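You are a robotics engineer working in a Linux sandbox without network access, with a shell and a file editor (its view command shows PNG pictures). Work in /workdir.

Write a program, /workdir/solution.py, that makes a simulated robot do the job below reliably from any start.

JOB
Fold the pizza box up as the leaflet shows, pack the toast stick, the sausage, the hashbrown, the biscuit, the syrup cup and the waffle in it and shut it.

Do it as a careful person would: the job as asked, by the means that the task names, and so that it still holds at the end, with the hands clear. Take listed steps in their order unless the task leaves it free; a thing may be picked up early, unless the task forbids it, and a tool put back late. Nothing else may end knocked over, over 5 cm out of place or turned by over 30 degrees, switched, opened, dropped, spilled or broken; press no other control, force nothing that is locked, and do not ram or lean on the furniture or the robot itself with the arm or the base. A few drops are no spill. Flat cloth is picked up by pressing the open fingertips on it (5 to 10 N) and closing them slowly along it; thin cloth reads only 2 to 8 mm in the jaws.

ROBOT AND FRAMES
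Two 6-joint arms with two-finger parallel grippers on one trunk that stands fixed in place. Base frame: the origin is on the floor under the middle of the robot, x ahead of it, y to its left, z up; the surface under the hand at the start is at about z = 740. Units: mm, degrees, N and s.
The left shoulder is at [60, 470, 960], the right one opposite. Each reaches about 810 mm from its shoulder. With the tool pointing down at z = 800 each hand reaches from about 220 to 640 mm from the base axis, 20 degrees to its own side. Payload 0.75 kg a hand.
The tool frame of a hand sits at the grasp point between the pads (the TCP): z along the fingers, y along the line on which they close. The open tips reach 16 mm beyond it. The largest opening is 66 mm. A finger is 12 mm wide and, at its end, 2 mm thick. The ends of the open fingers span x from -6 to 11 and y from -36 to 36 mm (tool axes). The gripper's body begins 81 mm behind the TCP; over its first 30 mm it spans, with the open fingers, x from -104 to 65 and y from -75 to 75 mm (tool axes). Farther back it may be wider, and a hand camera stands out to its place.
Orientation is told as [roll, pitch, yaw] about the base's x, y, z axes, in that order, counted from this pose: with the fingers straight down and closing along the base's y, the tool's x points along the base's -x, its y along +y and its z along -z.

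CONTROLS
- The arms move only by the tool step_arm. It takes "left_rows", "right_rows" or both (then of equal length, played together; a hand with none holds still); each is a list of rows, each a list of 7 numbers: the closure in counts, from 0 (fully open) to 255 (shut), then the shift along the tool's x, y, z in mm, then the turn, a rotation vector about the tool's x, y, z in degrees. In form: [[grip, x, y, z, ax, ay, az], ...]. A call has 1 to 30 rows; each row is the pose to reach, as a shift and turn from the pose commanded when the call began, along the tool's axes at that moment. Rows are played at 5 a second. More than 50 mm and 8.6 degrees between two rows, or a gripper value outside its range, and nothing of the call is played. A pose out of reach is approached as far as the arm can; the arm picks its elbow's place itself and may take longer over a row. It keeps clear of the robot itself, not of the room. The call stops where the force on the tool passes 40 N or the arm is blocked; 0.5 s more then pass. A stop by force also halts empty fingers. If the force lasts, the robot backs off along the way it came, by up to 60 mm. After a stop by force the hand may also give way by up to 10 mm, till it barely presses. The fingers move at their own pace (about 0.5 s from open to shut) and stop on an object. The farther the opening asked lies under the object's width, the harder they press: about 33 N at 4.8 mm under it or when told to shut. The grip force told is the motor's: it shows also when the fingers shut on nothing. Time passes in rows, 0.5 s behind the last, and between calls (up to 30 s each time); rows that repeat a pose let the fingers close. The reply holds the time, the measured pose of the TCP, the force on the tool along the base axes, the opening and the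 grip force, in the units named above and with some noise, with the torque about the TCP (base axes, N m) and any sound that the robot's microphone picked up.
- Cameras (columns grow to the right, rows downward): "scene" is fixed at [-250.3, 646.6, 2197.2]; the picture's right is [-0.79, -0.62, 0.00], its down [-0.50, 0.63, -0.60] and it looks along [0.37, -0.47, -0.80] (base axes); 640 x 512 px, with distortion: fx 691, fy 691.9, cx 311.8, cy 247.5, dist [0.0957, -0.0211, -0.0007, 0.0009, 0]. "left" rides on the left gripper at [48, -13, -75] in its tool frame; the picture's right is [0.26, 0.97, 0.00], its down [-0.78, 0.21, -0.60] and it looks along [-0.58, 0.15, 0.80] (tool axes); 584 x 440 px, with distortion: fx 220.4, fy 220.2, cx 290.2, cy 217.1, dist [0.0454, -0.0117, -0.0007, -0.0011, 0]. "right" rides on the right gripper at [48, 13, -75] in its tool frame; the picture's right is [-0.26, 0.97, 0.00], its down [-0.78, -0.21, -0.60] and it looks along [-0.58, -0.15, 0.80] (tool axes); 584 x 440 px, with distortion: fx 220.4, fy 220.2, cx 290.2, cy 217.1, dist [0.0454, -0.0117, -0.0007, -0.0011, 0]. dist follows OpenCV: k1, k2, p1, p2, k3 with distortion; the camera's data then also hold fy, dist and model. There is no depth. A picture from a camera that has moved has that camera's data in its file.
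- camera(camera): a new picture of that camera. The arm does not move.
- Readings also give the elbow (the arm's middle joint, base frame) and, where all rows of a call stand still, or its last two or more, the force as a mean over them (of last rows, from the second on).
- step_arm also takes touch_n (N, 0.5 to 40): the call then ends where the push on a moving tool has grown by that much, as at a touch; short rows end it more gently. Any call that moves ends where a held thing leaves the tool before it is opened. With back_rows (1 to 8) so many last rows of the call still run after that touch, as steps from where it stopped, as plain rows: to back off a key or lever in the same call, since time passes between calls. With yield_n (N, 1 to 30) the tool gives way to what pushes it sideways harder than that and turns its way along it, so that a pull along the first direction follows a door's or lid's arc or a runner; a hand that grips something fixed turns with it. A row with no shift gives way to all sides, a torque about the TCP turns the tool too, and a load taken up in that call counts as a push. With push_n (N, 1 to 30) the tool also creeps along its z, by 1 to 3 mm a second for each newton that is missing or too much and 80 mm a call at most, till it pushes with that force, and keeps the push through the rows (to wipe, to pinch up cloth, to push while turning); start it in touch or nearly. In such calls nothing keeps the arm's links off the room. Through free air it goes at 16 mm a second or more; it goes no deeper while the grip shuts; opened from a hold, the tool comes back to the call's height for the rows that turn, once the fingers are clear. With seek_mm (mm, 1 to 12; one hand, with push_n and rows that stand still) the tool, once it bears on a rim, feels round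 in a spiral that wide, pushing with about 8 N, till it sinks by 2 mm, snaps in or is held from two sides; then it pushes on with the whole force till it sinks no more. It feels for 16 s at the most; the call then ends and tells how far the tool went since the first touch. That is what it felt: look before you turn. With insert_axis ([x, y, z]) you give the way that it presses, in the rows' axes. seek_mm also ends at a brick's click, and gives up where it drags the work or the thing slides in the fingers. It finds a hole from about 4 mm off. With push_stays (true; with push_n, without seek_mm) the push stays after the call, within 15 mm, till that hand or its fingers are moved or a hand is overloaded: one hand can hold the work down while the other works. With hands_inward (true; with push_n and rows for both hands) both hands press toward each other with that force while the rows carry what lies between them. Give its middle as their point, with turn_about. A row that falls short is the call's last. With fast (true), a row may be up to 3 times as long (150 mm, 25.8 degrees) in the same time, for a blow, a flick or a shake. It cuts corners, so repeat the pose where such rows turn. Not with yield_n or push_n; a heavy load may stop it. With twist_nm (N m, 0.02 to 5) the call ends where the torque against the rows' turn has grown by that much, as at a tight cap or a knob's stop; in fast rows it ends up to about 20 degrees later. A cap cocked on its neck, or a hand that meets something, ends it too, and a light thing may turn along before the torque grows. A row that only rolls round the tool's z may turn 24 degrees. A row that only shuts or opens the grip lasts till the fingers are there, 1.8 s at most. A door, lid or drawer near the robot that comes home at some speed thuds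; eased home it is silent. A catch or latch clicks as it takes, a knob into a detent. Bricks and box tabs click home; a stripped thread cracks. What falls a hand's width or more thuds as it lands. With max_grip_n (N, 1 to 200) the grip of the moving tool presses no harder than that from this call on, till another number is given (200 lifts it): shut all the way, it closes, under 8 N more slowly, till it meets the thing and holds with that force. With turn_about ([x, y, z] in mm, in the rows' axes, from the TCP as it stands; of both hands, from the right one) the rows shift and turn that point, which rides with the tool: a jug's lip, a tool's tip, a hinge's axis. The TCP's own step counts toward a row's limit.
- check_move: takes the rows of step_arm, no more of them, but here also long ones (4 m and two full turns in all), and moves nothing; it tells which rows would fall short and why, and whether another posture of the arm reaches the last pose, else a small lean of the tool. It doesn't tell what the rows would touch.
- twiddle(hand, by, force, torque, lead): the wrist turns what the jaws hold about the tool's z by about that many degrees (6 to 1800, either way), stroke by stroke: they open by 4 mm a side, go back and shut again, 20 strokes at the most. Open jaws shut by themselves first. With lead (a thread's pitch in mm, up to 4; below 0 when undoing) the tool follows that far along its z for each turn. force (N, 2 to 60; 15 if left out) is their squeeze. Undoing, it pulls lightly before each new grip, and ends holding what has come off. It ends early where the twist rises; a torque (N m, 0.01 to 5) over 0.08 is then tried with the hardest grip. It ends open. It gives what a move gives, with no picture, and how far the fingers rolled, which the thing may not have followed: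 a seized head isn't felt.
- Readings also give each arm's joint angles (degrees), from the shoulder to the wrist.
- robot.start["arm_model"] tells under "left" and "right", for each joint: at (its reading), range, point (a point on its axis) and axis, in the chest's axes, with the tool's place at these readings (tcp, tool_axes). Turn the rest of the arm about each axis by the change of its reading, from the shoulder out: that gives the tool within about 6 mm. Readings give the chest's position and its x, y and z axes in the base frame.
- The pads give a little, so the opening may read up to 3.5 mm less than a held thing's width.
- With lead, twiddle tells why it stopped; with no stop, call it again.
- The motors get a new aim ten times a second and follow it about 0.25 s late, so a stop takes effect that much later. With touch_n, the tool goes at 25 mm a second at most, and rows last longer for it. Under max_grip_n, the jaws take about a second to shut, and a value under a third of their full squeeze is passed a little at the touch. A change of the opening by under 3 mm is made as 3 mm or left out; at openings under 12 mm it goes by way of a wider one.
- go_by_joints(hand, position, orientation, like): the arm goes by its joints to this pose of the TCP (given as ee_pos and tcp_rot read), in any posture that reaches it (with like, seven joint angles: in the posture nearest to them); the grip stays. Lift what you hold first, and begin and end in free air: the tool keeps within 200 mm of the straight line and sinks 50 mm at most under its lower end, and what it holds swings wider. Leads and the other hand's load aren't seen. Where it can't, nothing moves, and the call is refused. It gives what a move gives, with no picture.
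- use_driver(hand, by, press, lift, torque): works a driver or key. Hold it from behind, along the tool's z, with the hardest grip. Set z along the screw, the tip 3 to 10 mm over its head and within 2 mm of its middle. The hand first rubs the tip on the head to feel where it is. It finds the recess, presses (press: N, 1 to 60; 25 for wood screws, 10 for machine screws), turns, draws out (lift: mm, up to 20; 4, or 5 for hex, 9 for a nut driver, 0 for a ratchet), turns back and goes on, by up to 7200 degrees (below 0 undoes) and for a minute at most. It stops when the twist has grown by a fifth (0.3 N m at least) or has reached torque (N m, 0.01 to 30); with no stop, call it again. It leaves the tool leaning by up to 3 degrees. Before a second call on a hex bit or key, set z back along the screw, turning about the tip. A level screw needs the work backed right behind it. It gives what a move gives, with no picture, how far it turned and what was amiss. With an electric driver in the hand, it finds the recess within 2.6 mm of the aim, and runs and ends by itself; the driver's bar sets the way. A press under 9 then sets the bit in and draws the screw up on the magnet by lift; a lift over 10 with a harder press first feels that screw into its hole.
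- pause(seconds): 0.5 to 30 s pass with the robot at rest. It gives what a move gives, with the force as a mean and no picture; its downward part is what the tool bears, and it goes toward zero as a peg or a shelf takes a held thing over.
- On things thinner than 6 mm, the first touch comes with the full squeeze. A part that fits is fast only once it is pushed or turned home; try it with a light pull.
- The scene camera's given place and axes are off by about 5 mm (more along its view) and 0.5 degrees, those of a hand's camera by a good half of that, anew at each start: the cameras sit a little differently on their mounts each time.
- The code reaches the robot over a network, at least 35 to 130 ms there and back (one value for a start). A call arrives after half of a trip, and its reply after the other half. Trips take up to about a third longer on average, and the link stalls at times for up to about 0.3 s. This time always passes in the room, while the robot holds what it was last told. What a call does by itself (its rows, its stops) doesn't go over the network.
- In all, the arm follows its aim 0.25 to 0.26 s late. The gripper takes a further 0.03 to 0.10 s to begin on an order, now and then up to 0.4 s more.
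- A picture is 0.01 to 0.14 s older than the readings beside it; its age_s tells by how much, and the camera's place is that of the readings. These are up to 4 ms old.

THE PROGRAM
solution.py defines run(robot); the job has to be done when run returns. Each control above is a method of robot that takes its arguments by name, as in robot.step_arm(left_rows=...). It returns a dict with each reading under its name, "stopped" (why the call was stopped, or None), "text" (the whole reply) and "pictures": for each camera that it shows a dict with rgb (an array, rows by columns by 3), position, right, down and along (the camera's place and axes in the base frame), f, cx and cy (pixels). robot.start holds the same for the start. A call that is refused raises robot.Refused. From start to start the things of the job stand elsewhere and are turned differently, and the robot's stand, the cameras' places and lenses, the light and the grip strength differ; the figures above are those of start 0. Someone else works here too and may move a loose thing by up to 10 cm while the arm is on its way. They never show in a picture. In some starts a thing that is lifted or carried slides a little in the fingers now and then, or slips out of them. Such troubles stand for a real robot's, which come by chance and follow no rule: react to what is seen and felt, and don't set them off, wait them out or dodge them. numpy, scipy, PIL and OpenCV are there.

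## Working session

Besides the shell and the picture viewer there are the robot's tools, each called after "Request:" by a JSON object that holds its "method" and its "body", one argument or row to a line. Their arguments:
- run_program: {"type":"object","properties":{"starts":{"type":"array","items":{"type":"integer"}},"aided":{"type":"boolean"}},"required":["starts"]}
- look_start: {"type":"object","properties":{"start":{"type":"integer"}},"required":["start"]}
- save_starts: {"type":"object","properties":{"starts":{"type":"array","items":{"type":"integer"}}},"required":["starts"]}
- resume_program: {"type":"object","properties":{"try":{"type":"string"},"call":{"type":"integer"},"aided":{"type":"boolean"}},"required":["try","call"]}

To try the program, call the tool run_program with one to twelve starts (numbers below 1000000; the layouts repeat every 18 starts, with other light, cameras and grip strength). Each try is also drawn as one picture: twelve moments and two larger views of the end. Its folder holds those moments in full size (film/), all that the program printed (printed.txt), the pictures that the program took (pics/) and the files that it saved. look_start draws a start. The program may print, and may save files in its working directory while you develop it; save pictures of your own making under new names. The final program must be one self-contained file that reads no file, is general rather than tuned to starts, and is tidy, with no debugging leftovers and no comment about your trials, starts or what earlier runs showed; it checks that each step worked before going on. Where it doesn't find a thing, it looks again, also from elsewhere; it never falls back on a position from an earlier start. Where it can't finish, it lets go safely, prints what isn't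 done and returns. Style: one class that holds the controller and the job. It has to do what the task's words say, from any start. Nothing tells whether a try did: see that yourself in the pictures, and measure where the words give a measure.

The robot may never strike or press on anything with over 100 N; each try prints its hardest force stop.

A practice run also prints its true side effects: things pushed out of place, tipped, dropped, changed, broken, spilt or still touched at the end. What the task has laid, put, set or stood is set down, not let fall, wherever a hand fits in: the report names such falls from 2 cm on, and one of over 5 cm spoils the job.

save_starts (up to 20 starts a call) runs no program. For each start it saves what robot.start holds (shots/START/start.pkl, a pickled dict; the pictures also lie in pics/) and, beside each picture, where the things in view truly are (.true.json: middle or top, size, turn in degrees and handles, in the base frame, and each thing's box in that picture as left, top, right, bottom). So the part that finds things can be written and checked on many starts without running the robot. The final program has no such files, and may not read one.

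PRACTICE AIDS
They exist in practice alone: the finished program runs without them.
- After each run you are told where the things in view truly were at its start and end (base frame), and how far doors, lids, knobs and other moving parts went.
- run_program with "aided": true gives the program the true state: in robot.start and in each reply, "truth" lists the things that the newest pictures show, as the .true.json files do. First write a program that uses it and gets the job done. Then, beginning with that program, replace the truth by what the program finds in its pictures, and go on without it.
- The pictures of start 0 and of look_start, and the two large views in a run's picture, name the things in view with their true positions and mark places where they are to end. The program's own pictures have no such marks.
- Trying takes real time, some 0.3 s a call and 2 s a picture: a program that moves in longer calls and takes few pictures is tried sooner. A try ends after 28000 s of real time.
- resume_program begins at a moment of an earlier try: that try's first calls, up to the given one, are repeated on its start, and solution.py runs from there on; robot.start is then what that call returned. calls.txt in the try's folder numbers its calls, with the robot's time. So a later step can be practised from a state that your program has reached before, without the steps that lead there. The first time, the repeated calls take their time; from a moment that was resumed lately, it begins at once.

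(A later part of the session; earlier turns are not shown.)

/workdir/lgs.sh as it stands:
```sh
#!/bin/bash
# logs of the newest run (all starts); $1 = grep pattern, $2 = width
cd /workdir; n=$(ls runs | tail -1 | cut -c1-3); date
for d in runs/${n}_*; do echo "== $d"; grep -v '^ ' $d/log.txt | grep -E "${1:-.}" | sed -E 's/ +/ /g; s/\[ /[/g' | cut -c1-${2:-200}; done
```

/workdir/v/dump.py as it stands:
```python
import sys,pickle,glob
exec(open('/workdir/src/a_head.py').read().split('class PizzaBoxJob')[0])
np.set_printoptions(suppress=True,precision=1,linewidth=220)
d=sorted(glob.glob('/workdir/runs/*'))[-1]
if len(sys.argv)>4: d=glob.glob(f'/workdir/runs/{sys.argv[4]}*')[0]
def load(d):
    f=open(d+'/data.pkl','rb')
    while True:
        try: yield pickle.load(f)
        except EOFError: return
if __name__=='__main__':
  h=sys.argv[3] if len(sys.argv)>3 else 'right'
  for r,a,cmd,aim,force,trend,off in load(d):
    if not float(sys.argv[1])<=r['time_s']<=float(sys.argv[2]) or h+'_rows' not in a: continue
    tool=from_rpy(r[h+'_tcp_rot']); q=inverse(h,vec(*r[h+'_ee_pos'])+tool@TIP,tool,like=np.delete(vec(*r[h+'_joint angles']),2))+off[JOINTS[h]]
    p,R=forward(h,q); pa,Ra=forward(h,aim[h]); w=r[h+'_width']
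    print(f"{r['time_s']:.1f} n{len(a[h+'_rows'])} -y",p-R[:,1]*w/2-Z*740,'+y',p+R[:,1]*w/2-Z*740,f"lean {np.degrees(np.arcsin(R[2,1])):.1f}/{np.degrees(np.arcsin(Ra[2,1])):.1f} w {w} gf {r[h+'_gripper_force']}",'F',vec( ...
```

Request:
{"method": "run_program", "body": {
  "starts": [8,12],
  "aided": true
}}

```text
start 8: the program ran to its end; ended at 157 s after 94 calls; force stops 4, the hardest at 55 N; side effects: none; picture: runs/038_start8/film.png
truly, at the start (base frame, mm): pizza box middle [347.0, -325.0, 741.0], turned -166.0 degrees; toast stick middle [320.0, -27.0, 762.0], turned -24.0 degrees; pizza box inside top [347.0, -327.0, 743.0], turned -166.0 degrees; sausage middle [338.0, 32.0, 762.0], turned -29.0 degrees; hashbrown middle [342.0, 119.0, 760.0], turned 62.0 degrees; biscuit middle [423.0, 79.0, 764.0], turned -26.0 degrees; syrup cup middle [384.0, 204.0, 763.0], turned -26.0 degrees; waffle middle [461.0, 157.0, 760.0], turned -23.0 degrees; serving board middle [371.0, 76.0, 746.0], turned -26.0 degrees; pizza box wall top middle [309.0, -172.0, 741.0], turned to -0.0 degrees (shut 90.0, open 0.0); pizza box front wall middle [316.0, -201.0, 741.0], turned to -0.0 degrees (shut 90.0, open 0.0); pizza box inner wall middle [302.0, -143.0, 741.0], turned to 0.0 degrees (shut 90.0, open 0.0); pizza box right front ear middle [197.0, -231.0, 741.0], turned to -0.0 degrees (shut 90.0, open 0.0); pizza box left front ear middle [436.0, -172.0, 741.0], turned to -0.0 degrees (shut 90.0, open 0.0); pizza box right side middle [227.0, -355.0, 741.0], turned to 0.0 degrees (shut 90.0, open 0.0); pizza box left side middle [466.0, -296.0, 741.0], turned to 0.0 degrees (shut 90.0, open 0.0)
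truly, at the end (base frame, mm): pizza box middle [416.0, -320.0, 741.0], turned -151.0 degrees; toast stick middle [326.0, -22.0, 762.0], turned -23.0 degrees; pizza box inside top [417.0, -322.0, 743.0], turned -151.0 degrees; sausage middle [342.0, 37.0, 762.0], turned -28.0 degrees; hashbrown middle [344.0, 124.0, 760.0], turned 63.0 degrees; biscuit middle [425.0, 86.0, 764.0], turned -25.0 degrees; syrup cup middle [384.0, 210.0, 763.0], turned -25.0 degrees; waffle middle [462.0, 165.0, 760.0], turned -22.0 degrees; pizza box right side middle [327.0, -370.0, 768.0], turned to 77.4 degrees (shut 90.0, open 0.0); pizza box right back ear middle [388.0, -481.0, 767.0], turned to -0.9 degrees (shut 90.0, open 0.0); pizza box back wall middle [478.0, -432.0, 742.0], turned to 0.0 degrees (shut 90.0, open 0.0); pizza box right front ear middle [265.0, -258.0, 767.0], turned to -0.9 degrees (shut 90.0, open 0.0); pizza box front wall middle [354.0, -208.0, 742.0], turned to 0.3 degrees (shut 90.0, open 0.0); pizza box left side middle [524.0, -261.0, 742.0], turned to 0.7 degrees (shut 90.0, open 0.0); pizza box wall top middle [340.0, -182.0, 742.0], turned to 0.1 degrees (shut 90.0, open 0.0); pizza box left back ear middle [586.0, -372.0, 742.0], turned to 0.5 degrees (shut 90.0, open 0.0)
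truly, parts that move: pizza box wall top turns from 90 (shut) to 0 (open) degrees: -0 at the start, -0.2 to 0.6 on the way, 0.1 at the end; pizza box front wall turns from 90 (shut) to 0 (open) degrees: -0 at the start, -0 to 0.8 on the way, 0.3 at the end; pizza box inner wall turns from 90 (shut) to 0 (open) degrees: 0 at the start, 0 to 0.5 on the way, 0.1 at the end; pizza box right front ear turns from 90 (shut) to 0 (open) degrees: -0 at the start, -4.6 to -0 on the way, -0.9 at the end; pizza box left front ear turns from 90 (shut) to 0 (open) degrees: -0 at the start, -0 to -0 on the way, -0 at the end; pizza box right side turns from 90 (shut) to 0 (open) degrees: 0 at the start, 0 to 137.1 on the way, 77.4 at the end; pizza box left side turns from 90 (shut) to 0 (open) degrees: 0 at the start, 0 to 0.8 on the way, 0.7 at the end; pizza box right lid wing turns from 90 (shut) to 0 (open) degrees: 0 at the start, 0 to 0.2 on the way, 0.2 at the end
on the tool passed its limit at 40 N (the readings are from after the stop); the commanded pose is now the measured one

start 12: the program ran to its end; ended at 156 s after 95 calls; force stops 2, the hardest at 49 N; side effects: none; picture: runs/038_start12/film.png
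truly, at the start (base frame, mm): pizza box middle [543.0, -251.0, 741.0], turned -175.0 degrees; toast stick middle [453.0, 91.0, 762.0], turned -35.0 degrees; pizza box inside top [543.0, -253.0, 743.0], turned -175.0 degrees; sausage middle [481.0, 145.0, 762.0], turned -40.0 degrees; hashbrown middle [501.0, 230.0, 760.0], turned 51.0 degrees; biscuit middle [573.0, 176.0, 764.0], turned -37.0 degrees; syrup cup middle [558.0, 306.0, 763.0], turned -37.0 degrees; waffle middle [625.0, 246.0, 760.0], turned -34.0 degrees; pizza box right front ear middle [410.0, -134.0, 741.0], turned to -0.0 degrees (shut 90.0, open 0.0); serving board middle [522.0, 183.0, 746.0], turned -37.0 degrees; pizza box inner wall middle [528.0, -64.0, 741.0], turned to -0.0 degrees (shut 90.0, open 0.0); pizza box wall top middle [531.0, -94.0, 741.0], turned to -0.0 degrees (shut 90.0, open 0.0); pizza box front wall middle [533.0, -123.0, 741.0], turned to -0.0 degrees (shut 90.0, open 0.0); pizza box right side middle [420.0, -261.0, 741.0], turned to 0.0 degrees (shut 90.0, open 0.0); pizza box left front ear middle [656.0, -114.0, 741.0], turned to -0.0 degrees (shut 90.0, open 0.0); pizza box right back ear middle [431.0, -388.0, 741.0], turned to 0.0 degrees (shut 90.0, open 0.0)
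truly, at the end (base frame, mm): pizza box middle [537.0, -300.0, 741.0], turned -178.0 degrees; toast stick middle [453.0, 91.0, 762.0], turned -35.0 degrees; pizza box inside top [538.0, -302.0, 743.0], turned -178.0 degrees; sausage middle [481.0, 145.0, 762.0], turned -40.0 degrees; hashbrown middle [501.0, 230.0, 760.0], turned 51.0 degrees; biscuit middle [573.0, 176.0, 764.0], turned -37.0 degrees; syrup cup middle [558.0, 306.0, 763.0], turned -37.0 degrees; waffle middle [625.0, 246.0, 760.0], turned -34.0 degrees; pizza box right side middle [416.0, -305.0, 751.0], turned to 19.9 degrees (shut 90.0, open 0.0); pizza box right back ear middle [421.0, -432.0, 751.0], turned to 1.3 degrees (shut 90.0, open 0.0); pizza box right front ear middle [411.0, -177.0, 751.0], turned to 1.2 degrees (shut 90.0, open 0.0); pizza box back wall middle [542.0, -428.0, 741.0], turned to 0.0 degrees (shut 90.0, open 0.0); pizza box front wall middle [533.0, -172.0, 742.0], turned to 0.0 degrees (shut 90.0, open 0.0); pizza box wall top middle [531.0, -142.0, 742.0], turned to -0.0 degrees (shut 90.0, open 0.0); pizza box right lid wing middle [434.0, -559.0, 742.0], turned to 0.8 degrees (shut 90.0, open 0.0); pizza box inner wall middle [530.0, -113.0, 742.0], turned to -0.0 degrees (shut 90.0, open 0.0)
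truly, parts that move: pizza box right front ear turns from 90 (shut) to 0 (open) degrees: -0 at the start, -1.4 to 1.5 on the way, 1.2 at the end; pizza box inner wall turns from 90 (shut) to 0 (open) degrees: -0 at the start, -0 to -0 on the way, -0 at the end; pizza box wall top turns from 90 (shut) to 0 (open) degrees: -0 at the start, -0.1 to -0 on the way, -0 at the end; pizza box front wall turns from 90 (shut) to 0 (open) degrees: -0 at the start, -0 to 0.8 on the way, 0 at the end; pizza box right side turns from 90 (shut) to 0 (open) degrees: 0 at the start, -0.1 to 135.1 on the way, 19.9 at the end; pizza box left front ear turns from 90 (shut) to 0 (open) degrees: -0 at the start, -0 to -0 on the way, -0 at the end; pizza box right back ear turns from 90 (shut) to 0 (open) degrees: 0 at the start, -1.4 to 1.6 on the way, 1.3 at the end; pizza box right lid wing turns from 90 (shut) to 0 (open) degrees: 0 at the start, 0 to 0.8 on the way, 0.8 at the end
in raise_panel
    raise Failed("the jaws don't shut on the panel")
<run_path>.Failed: the jaws don't shut on the panel
```

```bash
cd /workdir && ./lgs.sh 'crease|dragged|rolled|leant|raised|pin 2|swept|flat|back|stood|ear o|Fail|Error|RETRY' 150
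```

```text
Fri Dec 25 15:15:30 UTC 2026
== runs/038_start12
[22 43s] dragged [451.5 -321. 4.3] [468. -303. 3.]
[22 43s] MARK dragged call 22
[22 43s] crease near 1 0
[32 61s] rolled 25 56.1 inset 6.6 tip [-115.2 -19.3 14.8] err [-0.9 0.7 -1. ] w 55.8 gf 7.9 F [-4. 0.2 13.3] box (469, -303, 741, 3, 0) near=30
[35 67s] rolled 46.0 51.6 inset 6.4 tip [-107.1 -19. 21.5] err [-0.3 0.8 -1.7] w 48.7 gf 8.2 F [-3.9 0.2 14.9] box (476, -303, 741, 3, 0) near=58
[40 77s] leant tip [-95.3 -19.1 3.1] err [0.7 1. -2.7] w 1.9 gf 23.2 F [-3.6 0.6 9.7] box (477, -303, 741, 3, 0) near=130
[42 81s] raised tip [-113.7 -19.5 9.1] err [-0.2 0.7 0.5] w 40.3 gf 0.0 F [0.2 0.8 0.4] box (476, -303, 741, 4, 0) near=66
[44 84s] pin 2 44.7 41.3 tip [-87.6 -20.1 2.5] err [-2.8 0.1 -0.5] w 64.8 gf 0.0 F [-2.4 -0.4 13.9] box (476, -303, 741, 4, 0) near=66
[46 88s] swept tip [-66.7 -18.8 11.9] err [-5.3 1.4 -0.4] w 25.4 gf 1.8 F [-8. -2.5 14.3] box (480, -304, 741, 3, 0) NFE=-1 near=135 NBE=-1
[48 92s] RETRY stand_up ('near', -20, 53.2) the arm stopped short: stopped in row 9 (right hand): the force on the tool passed its limit at 49 N (the 
[51 95s] crease near 1 0
[60 107s] table -0.29 card 2.47 tip [-120.9 -19.7 2.4] err [-0.2 0.3 -0.6] w 65.4 gf 0.0 F [-1.6 -0.5 16.4] box (505, -302, 747, 1, 3) front=1 near=3 
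[64 112s] RETRY stand_up ('near', -20, 53.2) the arm stopped short: stopped in row 5 (right hand): the force on the tool passed its limit at 40 N (the
[67 116s] crease near 1 0
[78 132s] RETRY stand_up ('near', -20, 53.2) the jaws don't shut on the panel
[81 135s] crease near 1 0
[93 152s] RETRY stand_up ('near', -20, 53.2) the jaws don't shut on the panel
[95 156s] Traceback (most recent call last):
<run_path>.Failed: the jaws don't shut on the panel
== runs/038_start8
[19 36s] dragged [387.9 -325.5 13.9] [381. -329. 22.]
[19 36s] MARK dragged call 19
[19 36s] crease near 1 10
[28 52s] rolled 25 59.1 inset 5.0 tip [-113.6 -20.1 14.6] err [2.1 -0.1 -1.9] w 48.8 gf 0.0 F [0.3 -0.1 0.3] box (380, -329, 741, 22, 0) near=5
[30 54s] RETRY stand_up ('near', -20, 53.2) the arm stopped short: stopped in row 2 (right hand): the force on the tool passed its limit at 40 N (the 
[33 57s] crease near 1 18
[41 71s] rolled 25 56.3 inset 5.2 tip [-116.6 -19.3 15.7] err [-0.2 0.7 -0.2] w 55.9 gf 5.9 F [-4.2 -1.3 12.5] box (381, -328, 741, 22, 0) near=35
[44 77s] rolled 46.0 53.1 inset 2.8 tip [-110.6 -18.8 22.9] err [-1.3 0.9 -1.9] w 48.5 gf 6.1 F [-6.1 -1. 14. ] box (381, -328, 741, 22, 0) near=63
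[49 87s] leant tip [-93.5 -17.7 4.6] err [2.6 0.3 -2.2] w 2.2 gf 27.4 F [2.2 -0.7 6.4] box (378, -328, 741, 22, 0) near=130
[51 91s] raised tip [-114.7 -17.2 10.3] err [-1.2 0.2 0.1] w 39.6 gf 0.0 F [0.6 0.3 -1.6] box (377, -329, 742, 22, 0) near=67
[53 94s] pin 2 44.7 39.9 tip [-89. -17.2 4.9] err [-4.2 0.2 0.4] w 64.8 gf 0.1 F [-4.4 0.1 17. ] box (377, -329, 741, 22, 0) near=67
[54 97s] swept tip [-68. -15.6 13.2] err [-6.6 1.8 -0.3] w 23.7 gf 3.4 F [-4.4 0.5 14.3] box (378, -328, 741, 22, 0) NFE=-3 near=136 NBE=-3
[56 100s] RETRY stand_up ('near', -20, 53.2) the arm stopped short: stopped in row 8 (right hand): the force on the tool passed its limit at 55 N (the
[59 103s] crease near 1 -10
[70 121s] leant tip [-94.1 -20.3 7.4] err [1.9 0. 1. ] w 2.2 gf 33.4 F [0.8 0.6 1.4] box (396, -324, 743, 25, 1) NFE=-1 near=131 far=1 NBE=-1
[72 125s] raised tip [-114.2 -20.6 9.1] err [-0.7 -0.2 -0.4] w 40.3 gf 0.2 F [0.9 -0.9 0. ] box (396, -323, 741, 26, 0) NFE=-1 near=75 NBE=-1
[75 129s] pin 2 44.7 40.9 tip [-88.1 -21. 4. ] err [-3.3 -0.7 0.1] w 65.1 gf 0.0 F [-3.9 -0.6 16.5] box (396, -323, 741, 26, 0) NFE=-1 near=75 NBE=-1
[76 132s] swept tip [-69. -20.8 12.8] err [-7.6 -0.5 -0.1] w 23.7 gf 4.4 F [-5.4 0.7 10.8] box (397, -323, 741, 26, 0) NFE=-5 near=137 NBE=-5
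[78 135s] RETRY stand_up ('near', -20, 53.2) the arm stopped short: stopped in row 8 (right hand): the force on the tool passed its limit at 46 N (the
[81 138s] crease near 1 0
[90 152s] rolled 25 48.1 inset 3.4 tip [-109.9 -20.1 11.1] err [1. -0.1 -3. ] w 37.0 gf 0.1 F [-4.5 0.7 10.9] box (413, -322, 741, 29, 0) NFE=-1 near=
[92 154s] RETRY stand_up ('near', -20, 53.2) the arm stopped short: stopped in row 1 (right hand): the force on the tool passed its limit at 40 N (the
[94 157s] Traceback (most recent call last):
<run_path>.Failed: the arm stopped short: stopped in row 1 (right hand): the force on the tool passed its limit at 40 N (the readings are from after t
```

```bash
cd /workdir && python3 v/dump.py 38 80 right 038_start8 | cut -c1-200; python3 v/tops.py >/dev/null 2>&1; sed -n 1,30p v/tops.py
```

```text
40.8 n22 -y [ 307.7 -365.5   41.6] +y [ 244.  -381.5   35.8] lean -5.0/-5.0 w 65.9 gf 0.1 F [-0.1 -1.3 -0.2] ff [0. 0. 0.] tr [ 0  1  1 -1 -1  1] q4 29
42.8 n5 -y [ 304.4 -375.9   12.4] +y [ 243.3 -399.9    6.5] lean -5.1/-5.0 w 65.9 gf 0.0 F [-0.5 -0.6 -0.9] ff [0. 0. 0.] tr [-1  1  1  1 -1 -1] q4 15
44.0 n3 -y [ 302.1 -376.3   11.7] +y [ 241.1 -400.6    6.1] lean -4.9/-5.0 w 65.9 gf 0.1 F [-1.1  0.3 -0.1] ff [0. 0. 0.] tr [0 0 1 0 0 0] q4 15
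45.4 n4 -y [ 301.4 -377.1    5.6] +y [ 240.3 -401.3    0.4] lean -4.6/-5.0 w 65.9 gf 0.0 F [-1.9 -0.1 19.9] ff [  0.   0. -12.] tr [ 0  1  0  0 -1  0] q4 13
46.6 n3 -y [ 301.4 -377.     5.7] +y [ 240.3 -401.1    0.5] lean -4.6/-5.0 w 65.9 gf 0.0 F [-2.  -0.8 12.1] ff [-0.2  0.  -5.7] tr [0 0 0 0 0 0] q4 13
48.0 n4 -y [ 301.5 -377.     3. ] +y [ 240.2 -401.1    3.1] lean 0.1/-0.0 w 65.9 gf 0.1 F [-3.1 -1.  13. ] ff [-0.4  0.  -8.6] tr [ 0  1 -1  1  1 -1] q4 20
49.5 n4 -y [ 300.7 -377.2    3. ] +y [ 244.7 -399.3    0.9] lean -2.0/-2.2 w 60.3 gf 9.1 F [-4.2 -1.5 10.8] ff [  2.5   1.5 -10.2] tr [0 0 0 0 0 0] q4 17
52.1 n10 -y [ 299.2 -377.9    4.4] +y [ 257.9 -394.2   24.7] lean 24.7/25.0 w 48.8 gf 0.0 F [0.3 0.  0.3] ff [  2.5   1.5 -13.6] tr [ 0  1 -1  0  1  0] q4 54
52.9 n7 -y [ 300.5 -377.4    3.8] +y [ 253.  -396.    27.5] lean 24.9/-2.2 w 56.2 gf 0.1 F [-2.2 -0.5  9. ] ff [  0.    0.  -23.3] tr [ 1 -1  1 -1 -1  1] q4 55
54.9 n3 -y [ 302.7 -376.4    6.5] +y [ 249.4 -397.5   33.3] lean 25.0/24.8 w 63.3 gf 0.1 F [ 0.1  0.5 -1. ] ff [0. 0. 0.] tr [ 0 -1  1  0  1  0] q4 56
56.9 n7 -y [ 334.5 -364.    81.4] +y [ 281.1 -385.   108.1] lean 25.0/24.8 w 63.3 gf 0.0 F [ 0.3 -0.3 -0.6] ff [0. 0. 0.] tr [ 0 -1 -1  0  1  0] q4 72
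60.4 n12 -y [ 300.6 -380.9   41.7] +y [ 239.5 -405.    36.3] lean -4.7/-5.0 w 65.9 gf 0.2 F [-0.6 -0.2  0. ] ff [0. 0. 0.] tr [ 0  1  1 -1 -1  1] q4 32
62.7 n5 -y [ 302.2 -378.7   12.3] +y [ 241.2 -402.9    6.4] lean -5.1/-5.0 w 65.9 gf 0.0 F [-0.5  1.   0.7] ff [0. 0. 0.] tr [-1  1  1  1 -1 -1] q4 14
64.1 n4 -y [ 300.  -379.8    5.3] +y [ 238.8 -403.6    0.3] lean -4.3/-5.0 w 65.9 gf 0.0 F [-2.1  1.2 16.3] ff [  0.   0. -12.] tr [ 0  1  0  0 -1  0] q4 14
65.3 n3 -y [ 300.1 -379.5    5.3] +y [ 238.9 -403.5    0.4] lean -4.3/-5.0 w 65.9 gf 0.0 F [-3.2 -0.2 12. ] ff [-0.3  0.  -8.6] tr [0 0 0 0 0 0] q4 14
66.7 n4 -y [ 300.2 -379.4    2.8] +y [ 238.8 -403.5    3. ] lean 0.2/-0.0 w 65.9 gf 0.1 F [-3.3 -0.7 14.9] ff [ -1.2   0.  -11.6] tr [ 0  1 -1 -1  1  1] q4 20
68.1 n4 -y [ 299.2 -379.8    3.2] +y [ 245.8 -400.8    1.2] lean -2.0/-2.1 w 57.4 gf 7.9 F [-2.5 -1.9 10.1] ff [  1.7   1.5 -11.6] tr [0 0 0 0 0 0] q4 17
70.7 n10 -y [ 299.7 -379.3    3.8] +y [ 252.6 -397.9   27.5] lean 25.1/25.0 w 55.9 gf 5.9 F [-3.4 -2.7 12.5] ff [  1.7   1.5 -15.6] tr [ 0  1 -1  0  1  0] q4 55
72.7 n7 -y [ 299.2 -379.9    3.2] +y [ 240.7 -403.     1. ] lean -2.0/-2.1 w 62.9 gf 0.6 F [ 0.2 -0.4 11.1] ff [ -2.    0.  -15.6] tr [-1 -1  1  1 -1 -1] q4 17
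74.5 n6 -y [ 298.4 -380.2    4.4] +y [ 245.8 -399.9    2.1] lean -2.4/-2.1 w 56.2 gf 5.1 F [-3.8 -2.4 10.8] ff [  3.7   1.5 -19.1] tr [0 0 0 0 0 0] q4 27
77.0 n9 -y [ 296.3 -380.4    5.6] +y [ 264.7 -392.4   40.3] lean 45.7/46.0 w 48.5 gf 6.1 F [-5.3 -3.2 14. ] ff [  3.7   1.5 -22.4] tr [-1  1 -1  1  1 -1] q4 79
79.4 n9 -y [ 295.5 -380.5    4.1] +y [ 238.6 -402.5    3. ] lean -1.0/-2.1 w 61.0 gf 0.0 F [-3.5  0.4 14.8] ff [ -0.   -0.1 -21.2] tr [ 1 -1  1 -1 -1  1] q4 28
import sys,pickle,time,json; sys.path.insert(0,'/workdir')
exec(''.join(open('/workdir/src/'+f).read() for f in('a_head.py','b_motion.py','c_vision.py')))
class Rb: pass
ims=[]
for i in range(18):
    r=Rb(); r.start=pickle.load(open(f'/workdir/shots/{i}/start.pkl','rb')); j=PizzaBoxJob(r)
    p=dict(r.start['pictures']['scene'],name='scene')
    s=4.
    v=j.top_view(p,740,vec(50,-950),(850,1850),s).copy()
    for c,rr,col in (((60,470),600,(0,255,0)),((60,470),720,(0,128,0)),((60,-470),600,(0,255,255))):
        cv2.circle(v,(int((c[1]+950)/s),int((c[0]-50)/s)),int(rr/s),col,1)
    v=np.ascontiguousarray(v[::-1,::-1]); cv2.putText(v,str(i),(5,18),0,.6,(255,255,0),2)
    ims.append(v)
cv2.imwrite('v/a.png',np.vstack([np.hstack(ims[k:k+3]) for k in range(0,18,3)])[...,::-1])
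```

```bash
cd /workdir; ls; wc -l src/* exp/common.py; cat mk.sh lgs.sh; cat src/a_head.py src/b_motion.py
```

```text
__pycache__
cam.py
ctl.py
exp
fit0.py
job.py
kin.py
lg.sh
lgs.sh
mk.sh
pics
runs
shots
solution.py
src
src_old1
src_old2
start0
v
  219 src/a_head.py
  226 src/b_motion.py
  218 src/c_vision.py
  289 src/d_fold.py
   22 src/e_walls.py
  138 src/z_dev.py
   51 exp/common.py
 1163 total
#!/bin/bash
# usage: mk.sh experiment.py [resume mark file]
cd /workdir
R=None; [ -n "$2" ] && R="'/workdir/$2'"
{ cat src/[a-x]_*.py; echo; echo "RESUME = $R"; cat src/z_dev.py; echo; cat exp/common.py; echo; cat exp/$1; } > solution.py
python3 -m py_compile solution.py
[ -n "$2" ] && python3 -c "
import pickle;print('resume at call',pickle.load(open('$2','rb'))['calls'])"
date
#!/bin/bash
# logs of the newest run (all starts); $1 = grep pattern, $2 = width
cd /workdir; n=$(ls runs | tail -1 | cut -c1-3); date
for d in runs/${n}_*; do echo "== $d"; grep -v '^ ' $d/log.txt | grep -E "${1:-.}" | sed -E 's/ +/ /g; s/\[ /[/g' | cut -c1-${2:-200}; done
"""Folds a flat pizza box blank, packs six foods into it and shuts it.

Units are mm, degrees and N. A hand's pose is that of its tip: the middle of the line
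between the two fingertips. The box frame lies on the table under the middle of the box's
floor, with y toward the front wall, x toward the far side wall and z up.
"""
import re
from collections import namedtuple

import cv2
import numpy as np
from scipy.ndimage import map_coordinates
from scipy.spatial.transform import Rotation

X, Y, Z = np.eye(3)
HANDS = ("left", "right")
TABLE = 740.0

# The arms.
SHOULDER = {"left": np.array([60.0, 470.0, 960.0]), "right": np.array([60.0, -470.0, 960.0])}
MIRROR = {"left": np.array([-1, 1, 1, -1, 1, -1]), "right": np.ones(6)}
UPPER_ARM, FOREARM, HAND_LENGTH = np.array([60.0, 0.0, 300.0]), 300.0, 199.7
JOINT_LOW = np.array([-172, -100, 24, -170, -102, -170])
JOINT_HIGH = np.array([172, 67, 174, 170, 122, 170])
STIFFNESS = np.array([1.4, 5.0, 5.3, 1.4, 2.5, 0.25])  # N m per degree
TIP = np.array([3.0, 0.0, 16.0])
DOWN = np.diag([-1.0, 1.0, -1.0])
OPEN = 66.0
TIP_THICKNESS, TIP_WIDTH = 2.3, 10.0
PIN = 15.0  # the force that pins the card to the table
STEEPEST = 46.0  # how far the hand leans with a fingertip on the table

# The blank: for each panel its parent, a point and the axis of its crease, and its outline.
CARD = 3.0


def mirrored(half):
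    return half + [(-x, y) for x, y in half[::-1]]


def blank_panels():
    panels = {
        "floor": (None, (0, 0), X, mirrored([(96.5, 101.5), (96.5, -101.5)])),
        "front": ("floor", (0, 101.5), X, mirrored([(97.8, 154.6), (97.8, 101.5)])),
        "top": ("front", (0, 154.6), X, mirrored([(92.5, 161.4), (96.5, 154.6)])),
        "inner": ("top", (0, 161.4), X, mirrored(
            [(36, 211.5), (37.5, 214.3), (68.5, 214.3), (70, 211.5), (92.5, 211.5), (92.5, 161.4)])),
        "back": ("floor", (0, -101.5), -X, mirrored([(96.5, -101.5), (96.5, -157.2)])),
        "lid": ("back", (0, -157.2), -X, mirrored([(92, -157.2), (92, -346)])),
        "flap": ("lid", (0, -346), -X, mirrored([(87, -346), (75, -391)])),
    }
    for name, s in (("far", 1), ("near", -1)):
        parts = {
            name: ("floor", (96.5, 0), -s * Y, [(96.5, 98), (149.7, 98), (149.7, -98), (96.5, -98)]),
            name + " front ear": (name, (0, 98), X, [
                (99.7, 98), (99.7, 157), (138, 157), (148, 137.5), (148, 98)]),
            name + " back ear": (name, (0, -98), -X, [
                (148, -98), (148, -140), (138, -160.3), (99.7, -160.3), (99.7, -98)]),
            name + " wing": ("lid", (92, 0), -s * Y, [
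                (92, -162), (104, -166), (120, -181.5), (136, -208), (136, -323), (92, -340.5)]),
        }
        for part, (parent, (x, y), axis, outline) in parts.items():
            panels[part] = (parent, (s * x, y), axis, [(s * a, b) for a, b in outline][::s])
    return panels


PANELS = blank_panels()
CREASES = [name for name in PANELS if name != "floor"]
SLOTS = [[(s * 35, 97.6), (s * 35, 92), (s * 71, 92), (s * 71, 97.6)][::s] for s in (1, -1)]

# Where each quantity sits in the estimator's state.
JOINTS = {"left": slice(0, 6), "right": slice(6, 12)}
MOUNT = {"left": slice(12, 15), "right": slice(15, 18)}
SCENE, BOX, WOBBLE = slice(18, 24), slice(24, 27), slice(27, 33)
FOLD = {name: 33 + i for i, name in enumerate(CREASES)}
STATE_SIZE = 33 + len(CREASES)


Crease = namedtuple("Crease", "origin out sense tilt")


class Failed(Exception):
    """A step of the job could not be done."""


def vec(*values):
    return np.array(values, float)


def unit(v):
    return v / (np.linalg.norm(v, axis=-1, keepdims=True) + 1e-12)


def turn(rotvec):
    """The rotation matrix of a rotation vector in degrees."""
    return cv2.Rodrigues(np.radians(np.asarray(rotvec, float)))[0]


def turn_of(matrix):
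    return Rotation.from_matrix(matrix).as_rotvec(degrees=True)


def from_rpy(rpy):
    return Rotation.from_euler("xyz", rpy, degrees=True).as_matrix() @ DOWN


def to_rpy(matrix):
    return Rotation.from_matrix(matrix @ DOWN).as_euler("xyz", degrees=True)


def wrap(angle, period=360.0):
    return (angle + period / 2) % period - period / 2


def lasting(angle):
    """The angle to which a crease springs back once it was bent that far."""
    return 0.56 * (angle - 13.4)


def links(hand, q):
    """The elbow, the wrist, the tip, the tool's axes and the six joint axes."""
    q = q * MIRROR[hand]
    base = turn(Z * q[0])
    fore = base @ turn(Y * (q[1] + q[2]))
    rolled = fore @ turn(Z * q[3])
    tool = rolled @ turn(Y * q[4]) @ turn(Z * q[5])
    elbow = SHOULDER[hand] + base @ turn(Y * q[1]) @ UPPER_ARM
    wrist = elbow + fore[:, 2] * FOREARM
    axes = np.array([Z, base[:, 1], base[:, 1], fore[:, 2], rolled[:, 1], tool[:, 2]])
    return elbow, wrist, wrist + tool @ (TIP + Z * HAND_LENGTH), tool, axes * MIRROR[hand][:, None]


def forward(hand, q):
    return links(hand, q)[2:4]


def inverse(hand, tip, tool, like=None):
    """Joint angles for a pose, the wrist's nearest to `like`; None beyond the arm's reach."""
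    wrist = tip - tool @ (TIP + Z * HAND_LENGTH) - SHOULDER[hand]
    upper = np.linalg.norm(UPPER_ARM)
    cosine = (wrist @ wrist - upper ** 2 - FOREARM ** 2) / (2 * upper * FOREARM)
    if abs(cosine) > 1:
        return None
    bend = np.arccos(cosine)
    lean = (np.arctan2(np.hypot(*wrist[:2]), wrist[2])
            - np.arctan2(FOREARM * np.sin(bend), upper + FOREARM * cosine))
    crook = np.arctan2(UPPER_ARM[0], UPPER_ARM[2])
    arm = np.degrees([np.arctan2(wrist[1], wrist[0]), lean - crook, bend + crook])
    m = (turn(Z * arm[0]) @ turn(Y * (arm[1] + arm[2]))).T @ tool
    roll, pitch, spin = np.degrees([np.arctan2(m[1, 2], m[0, 2]), np.arccos(np.clip(m[2, 2], -1, 1)),
                                    np.arctan2(m[2, 1], -m[2, 0])])
    ways = [np.r_[arm, roll, pitch, spin] * MIRROR[hand],
            np.r_[arm, wrap(roll + 180), -pitch, wrap(spin + 180)] * MIRROR[hand]]
    if like is None:
        return min(ways, key=lambda q: abs(q[3]))
    return min(ways, key=lambda q: np.abs(q - like)[3:].sum())


def within_limits(q, margin=0.0):
    return q is not None and bool(np.all(q > JOINT_LOW + margin) and np.all(q < JOINT_HIGH - margin))


def pixels(picture, points):
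    """Where points, given in the camera's axes, lie in its picture."""
    depth = np.maximum(points[..., 2], 1e-3)
    x, y = points[..., 0] / depth, points[..., 1] / depth
    r = np.minimum(x * x + y * y, 4)
    k1, k2, p1, p2, k3 = picture["dist"]
    gain = 1 + r * (k1 + r * (k2 + r * k3))
    return np.stack([picture["f"] * (x * gain + 2 * p1 * x * y + p2 * (r + 2 * x * x)) + picture["cx"],
                     picture["fy"] * (y * gain + p1 * (r + 2 * y * y) + 2 * p2 * x * y) + picture["cy"]], -1)


def camera_axes(picture):
    return np.array([picture["right"], picture["down"], picture["along"]], float).T


def sample(image, where):
    return map_coordinates(image, [where[..., 1], where[..., 0]], order=1, mode="nearest")


def panel_poses(state):
    """For each panel, the rotation and shift from the flat blank to the base frame."""
    x, y, yaw = state[BOX]
    poses = {"floor": (turn(Z * yaw), vec(x, y, TABLE))}
    for name in CREASES:
        parent, (px, py), axis, _ = PANELS[name]
        rotation, shift = poses[parent]
        pivot = vec(px, py, CARD / 2)
        folded = rotation @ turn(axis * state[FOLD[name]])
        poses[name] = (folded, shift + rotation @ pivot - folded @ pivot)
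    return poses


def cut_edges():
    """Points along the blank's cut edges: panel, place, direction and outward normal."""
    names, places, ways = [], [], []
    outlines = [(name, PANELS[name][3]) for name in PANELS] + [("floor", slot) for slot in SLOTS]
    for name, outline in outlines:
        for a, b in zip(outline, outline[1:] + outline[:1]):
            a, b = vec(*a, 0), vec(*b, 0)
            length = np.linalg.norm(b - a)
            if length < 9:
                continue
            way = (b - a) / length
            for s in np.linspace(3, length - 3, int(length / 5) + 1):
                beyond = a + way * s + np.cross(Z, way) * 1.0
                joined = any(cv2.pointPolygonTest(np.float32(other[3]), tuple(beyond[:2]), False) >= 0
                             for key, other in PANELS.items() if key != name)
                if not joined:
                    names.append(name)
                    places.append(a + way * s)
                    ways.append(way)
    return np.array(names), np.array(places), np.array(ways), np.cross(Z, ways)


EDGE_PANEL, EDGE_PLACE, EDGE_WAY, EDGE_OUT = cut_edges()


class PizzaBoxJob:
    """The arms' controller, the estimator of arms and box, and the job."""

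    def __init__(self, robot):
        self.robot = robot
        self.reading = robot.start
        self.state = np.zeros(STATE_SIZE)
        spread = np.full(STATE_SIZE, 1e-3)
        for hand in HANDS:
            spread[JOINTS[hand]] = [0.7, 0.6, 0.6, 2.2, 2.2, 2.5]
            spread[MOUNT[hand]] = 0.35
        spread[SCENE] = [6, 6, 8, 0.5, 0.5, 0.5]
        self.covariance = np.diag(spread ** 2)
        self.camera_shift = {hand: np.zeros(3) for hand in HANDS}
        self.command = {}
        self.aim = {}
        self.trend = {hand: np.zeros(6) for hand in HANDS}
        self.trim = {hand: np.zeros(6) for hand in HANDS}
        self.effort = {hand: np.zeros(6) for hand in HANDS}
        self.width = {hand: OPEN for hand in HANDS}
        self.force = {hand: np.zeros(3) for hand in HANDS}
        self.load = {hand: np.zeros(3) for hand in HANDS}
        self.squeeze = 200.0
        self.carrying = False

    # ------------------------------------------------------------------ the arms

    def call(self, control, **arguments):
        reply = getattr(self.robot, control)(**arguments)
        if "left_ee_pos" in reply:
            self.reading = reply
        return reply

    def read_pose(self, hand):
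        tool = from_rpy(self.reading[hand + "_tcp_rot"])
        return vec(*self.reading[hand + "_ee_pos"]) + tool @ TIP, tool

    def read_joints(self, hand):
        rough = np.delete(vec(*self.reading[hand + "_joint angles"]), 2)
        fine = inverse(hand, *self.read_pose(hand), like=rough)
        return rough if fine is None else fine

    def joints(self, hand):
        """The true joint angles, as far as they are known."""
        return self.read_joints(hand) + self.state[JOINTS[hand]]

    def pose(self, hand):
        return forward(hand, self.joints(hand))

    def order(self, hand, tip, tool):
        """Commands a pose outright; rows count from the commanded pose, which a stop leaves unknown."""
        self.command[hand] = tip, tool
        self.call("go_by_joints", hand=hand, position=list(map(float, tip - tool @ TIP)),
                  orientation=list(map(float, to_rpy(tool))))

    def anchor(self, hand):
        self.aim[hand], self.force[hand], self.effort[hand] = self.joints(hand), np.zeros(3), np.zeros(6)
        self.order(hand, *self.read_pose(hand))

    def motor_pose(self, hand, q, force, trend):
        """The pose to command so that the soft joints, moving with that trend, are at q and exert the force."""
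        elbow, wrist, tip, _, axes = links(hand, q)
        reach = np.hypot(*(wrist - SHOULDER[hand])[:2])
        sag = vec(0, 0.0024 * reach, 0.37, 0, 0, 0)
        friction = vec(0.15, 0.15 + 0.0014 * reach, 0.48, 0.2, 0.27, 0.17)
        pivots = np.array([SHOULDER[hand]] * 2 + [elbow] + [wrist] * 3)
        torque = np.cross(axes, tip - pivots) @ force / 1000
        lead = friction * trend - sag + torque / STIFFNESS + self.trim[hand] + self.effort[hand]
        return forward(hand, q - self.state[JOINTS[hand]] + lead)

    def play(self, tracks, trend=None):
        """Plays, for each hand, a list of (joint angles, opening, force), one entry a row.

        The lead that overcomes the joints' friction is taken back at the end: a joint that rests has none.
        """
        count = max(len(track) for track in tracks.values()) + 2
        poses = {}
        for hand, track in tracks.items():
            poses[hand] = []
            for k, (q, width, force) in enumerate(track + track[-1:] * (count - len(track))):
                if k < len(track):
                    self.trend[hand] = np.clip((q - self.aim[hand]) / 0.04, -1, 1) if trend is None else trend
                self.aim[hand], self.width[hand], self.force[hand] = q, width, force
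                poses[hand].append((*self.motor_pose(hand, q, force, self.trend[hand] * (k <= len(track))), width))
        rows = [{hand: poses[hand][i] for hand in tracks} for i in range(count)]
        while rows:
            batch, last = [], self.command
            while rows and len(batch) < 30:
                now = rows[0]
                parts = 1 + int(max(max(np.linalg.norm(now[h][0] - last[h][0]) / 47,
                                        np.linalg.norm(turn_of(last[h][1].T @ now[h][1])) / 8.4) for h in tracks))
                last = {h: (*self.between(last[h], now[h], 1 / parts), now[h][2]) for h in tracks}
                if any(np.linalg.norm(turn_of(self.command[h][1].T @ last[h][1])) > 150 for h in tracks):
                    break
                batch.append(last)
                rows = rows[parts == 1:]
            rows = batch[self.send(batch):] + rows

    def send(self, batch):
        """Sends one call's rows; tells how many of them were played."""
        arguments = {}
        for hand in batch[0]:
            tip, tool = self.command[hand]
            arguments[hand + "_rows"] = [
                [float(np.clip(255 * (1 - width / OPEN), 0, 255)),
                 *map(float, (p - r @ TIP - tip + tool @ TIP) @ tool), *map(float, turn_of(tool.T @ r))]
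                for p, r, width in (row[hand] for row in batch)]
        reply = self.call("step_arm", max_grip_n=self.squeeze, **arguments)
        stop = reply["stopped"] or ""
        if "left the tool" in stop and not self.carrying:
            played = int(re.search(r"row (\d+)", stop).group(1))
            for hand, (tip, tool, _) in batch[played - 1].items():
                self.order(hand, tip, tool)
            return played
        if stop or "out of reach" in reply["text"]:
            for hand in batch[0]:
                self.anchor(hand)
            raise Failed("the arm stopped short: " + (stop or "out of reach"))
        for hand in batch[0]:
            self.command[hand] = batch[-1][hand][:2]
        return len(batch)

    @staticmethod
    def between(a, b, share):
        return a[0] + (b[0] - a[0]) * share, a[1] @ turn(turn_of(a[1].T @ b[1]) * share)

    def track(self, hand, waypoints, speed, start=None, least=1):
        """Rows along straight lines through waypoints: (tip, tool[, opening[, force]])."""
        q, width, force = start or (self.aim[hand], self.width[hand], self.force[hand])
        here = forward(hand, q)
        rows = []
        for tip, tool, *rest in waypoints:
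            new_width = rest[0] if rest and rest[0] is not None else width
            new_force = rest[1] if len(rest) > 1 else np.zeros(3)
            count = max(least, int(np.ceil(max(np.linalg.norm(tip - here[0]) / speed,
                                               np.linalg.norm(turn_of(here[1].T @ tool)) / 7.5))))
            for k in range(1, count + 1):
                q = inverse(hand, *self.between(here, (tip, tool), k / count), like=q)
                if not within_limits(q):
                    raise Failed(f"the {hand} hand can't reach {np.round(tip)}")
                rows.append((q, width + (new_width - width) * k / count, force + (new_force - force) * k / count))
            here, width, force = (tip, tool), new_width, new_force
        return rows

    def move(self, hand, *waypoints, speed=35.0):
        self.play({hand: self.track(hand, waypoints, speed)})

    def settle(self, hand, tolerance=1.2, tries=4):
        """In free air, trims the command till the tip rests where it was aimed."""
        for _ in range(tries):
            if np.linalg.norm(self.pose(hand)[0] - forward(hand, self.aim[hand])[0]) < tolerance:
                break
            error = self.aim[hand] - self.joints(hand)
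            away = np.abs(error) > [0.05, 0.07, 0.08, 0.2, 0.15, 0.3]
            onward = away & (np.sign(error) * self.trend[hand] > 0.9)
            self.trim[hand] += np.clip(error, -1, 1) * np.where(onward, 0.9, 0.4 * away)
            self.play({hand: [(self.aim[hand], self.width[hand], self.force[hand])]}, np.sign(error) * away)

    def strive(self, hand):
        """Under a load, asks more of the joints that have given way; tells how far off the tip is."""
        limit = vec(3.5, 1.5, 1.2, 1.5, 1.0, 2.0)
        self.effort[hand] = np.clip(self.effort[hand] + 0.9 * (self.aim[hand] - self.joints(hand)), -limit, limit)
        return np.linalg.norm(self.pose(hand)[0] - forward(hand, self.aim[hand])[0])

    def grip(self, hand, width, rows=1):
        self.play({hand: [(self.aim[hand], width, self.force[hand])] * rows})

    def strain(self, hand, poses):
        """How awkward a series of poses is for the arm: near limits, stretched, or with the wrist straight."""
        q, cost = None, 0.0
        for tip, tool, *_ in poses:
            q = inverse(hand, tip, tool, like=q)
            if not within_limits(q, 4):
                return np.inf
            room = np.minimum(q - JOINT_LOW, JOINT_HIGH - q)
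            cost = max(cost, np.maximum(20 - room, 0).sum() + 2 * max(20 - abs(q[4]), 0))
        return cost + abs(inverse(hand, *poses[0][:2])[5] - self.aim[hand][5]) / 60

    def travel(self, hand, tip, tool, width=None, height=TABLE + 110):
        """Goes up to a height, over by the joints, and straight down to a pose."""
        here, axes = forward(hand, self.aim[hand])
        self.effort[hand] = np.zeros(6)
        width = self.width[hand] if width is None else width
        rows = self.track(hand, [(here + Z * max(height - here[2], 0), axes)], 45) if here[2] < height - 5 else []
        start, opening = (rows[-1][0] if rows else self.aim[hand]), self.width[hand]
        above = tip + Z * max(height - tip[2], 0)
        goal = inverse(hand, above, tool)
        if not within_limits(goal):
            raise Failed(f"the {hand} hand can't reach {np.round(tip)}")
        way = [forward(hand, start + (goal - start) * k / 20) for k in range(21)]
        count = 1 + int(20 * max(max(np.linalg.norm(b[0] - a[0]) / 42, np.linalg.norm(turn_of(a[1].T @ b[1])) / 7.5)
                                 for a, b in zip(way, way[1:])))
        q = start
        for k in range(1, count + 1):
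            q = start + (goal - start) * k / count
            place, axes = forward(hand, q)
            lifted = inverse(hand, place + Z * max(min(height, above[2]) - place[2], 0), axes, like=q)
            rows.append((q if lifted is None else lifted, opening + (width - opening) * k / count, np.zeros(3)))
        self.play({hand: rows + self.track(hand, [(tip, tool, width)], 30, start=rows[-1])})

    def regulate(self, hand, force):
        """Trims what is asked of the joints toward that force on the world; tells how much push is missing."""
        miss = vec(*self.reading[hand + "_contact_force"]) + force
        miss[:2] -= np.clip(miss[:2], -1.5, 1.5)
        self.force[hand] = self.force[hand] + miss * [0.5, 0.5, 0.8]
        return -miss[2]

    def bear(self, hand, waypoints, force, speed=7.0, rows=14):
        """Goes through waypoints while the fingertips bear on the card with that force."""
        self.force[hand] = self.force[hand] + force - self.load[hand]
        self.load[hand] = force
        track = self.track(hand, waypoints, speed)
        for k in range(0, len(track), rows):
            self.play({hand: [(q, width, self.force[hand]) for q, width, _ in track[k:k + rows]]})
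            missing = self.regulate(hand, force)
        return missing

    def press(self, hand, pose, push):
        """Comes down to a pose and presses till the force is there."""
        self.load[hand] = -Z * push
        self.move(hand, (*pose, -Z * push), speed=6)
        for _ in range(6):
            if abs(self.regulate(hand, -Z * push)) < 3.5:
                return
            self.grip(hand, self.width[hand])
        raise Failed(f"the {hand} hand finds nothing to press on")
```

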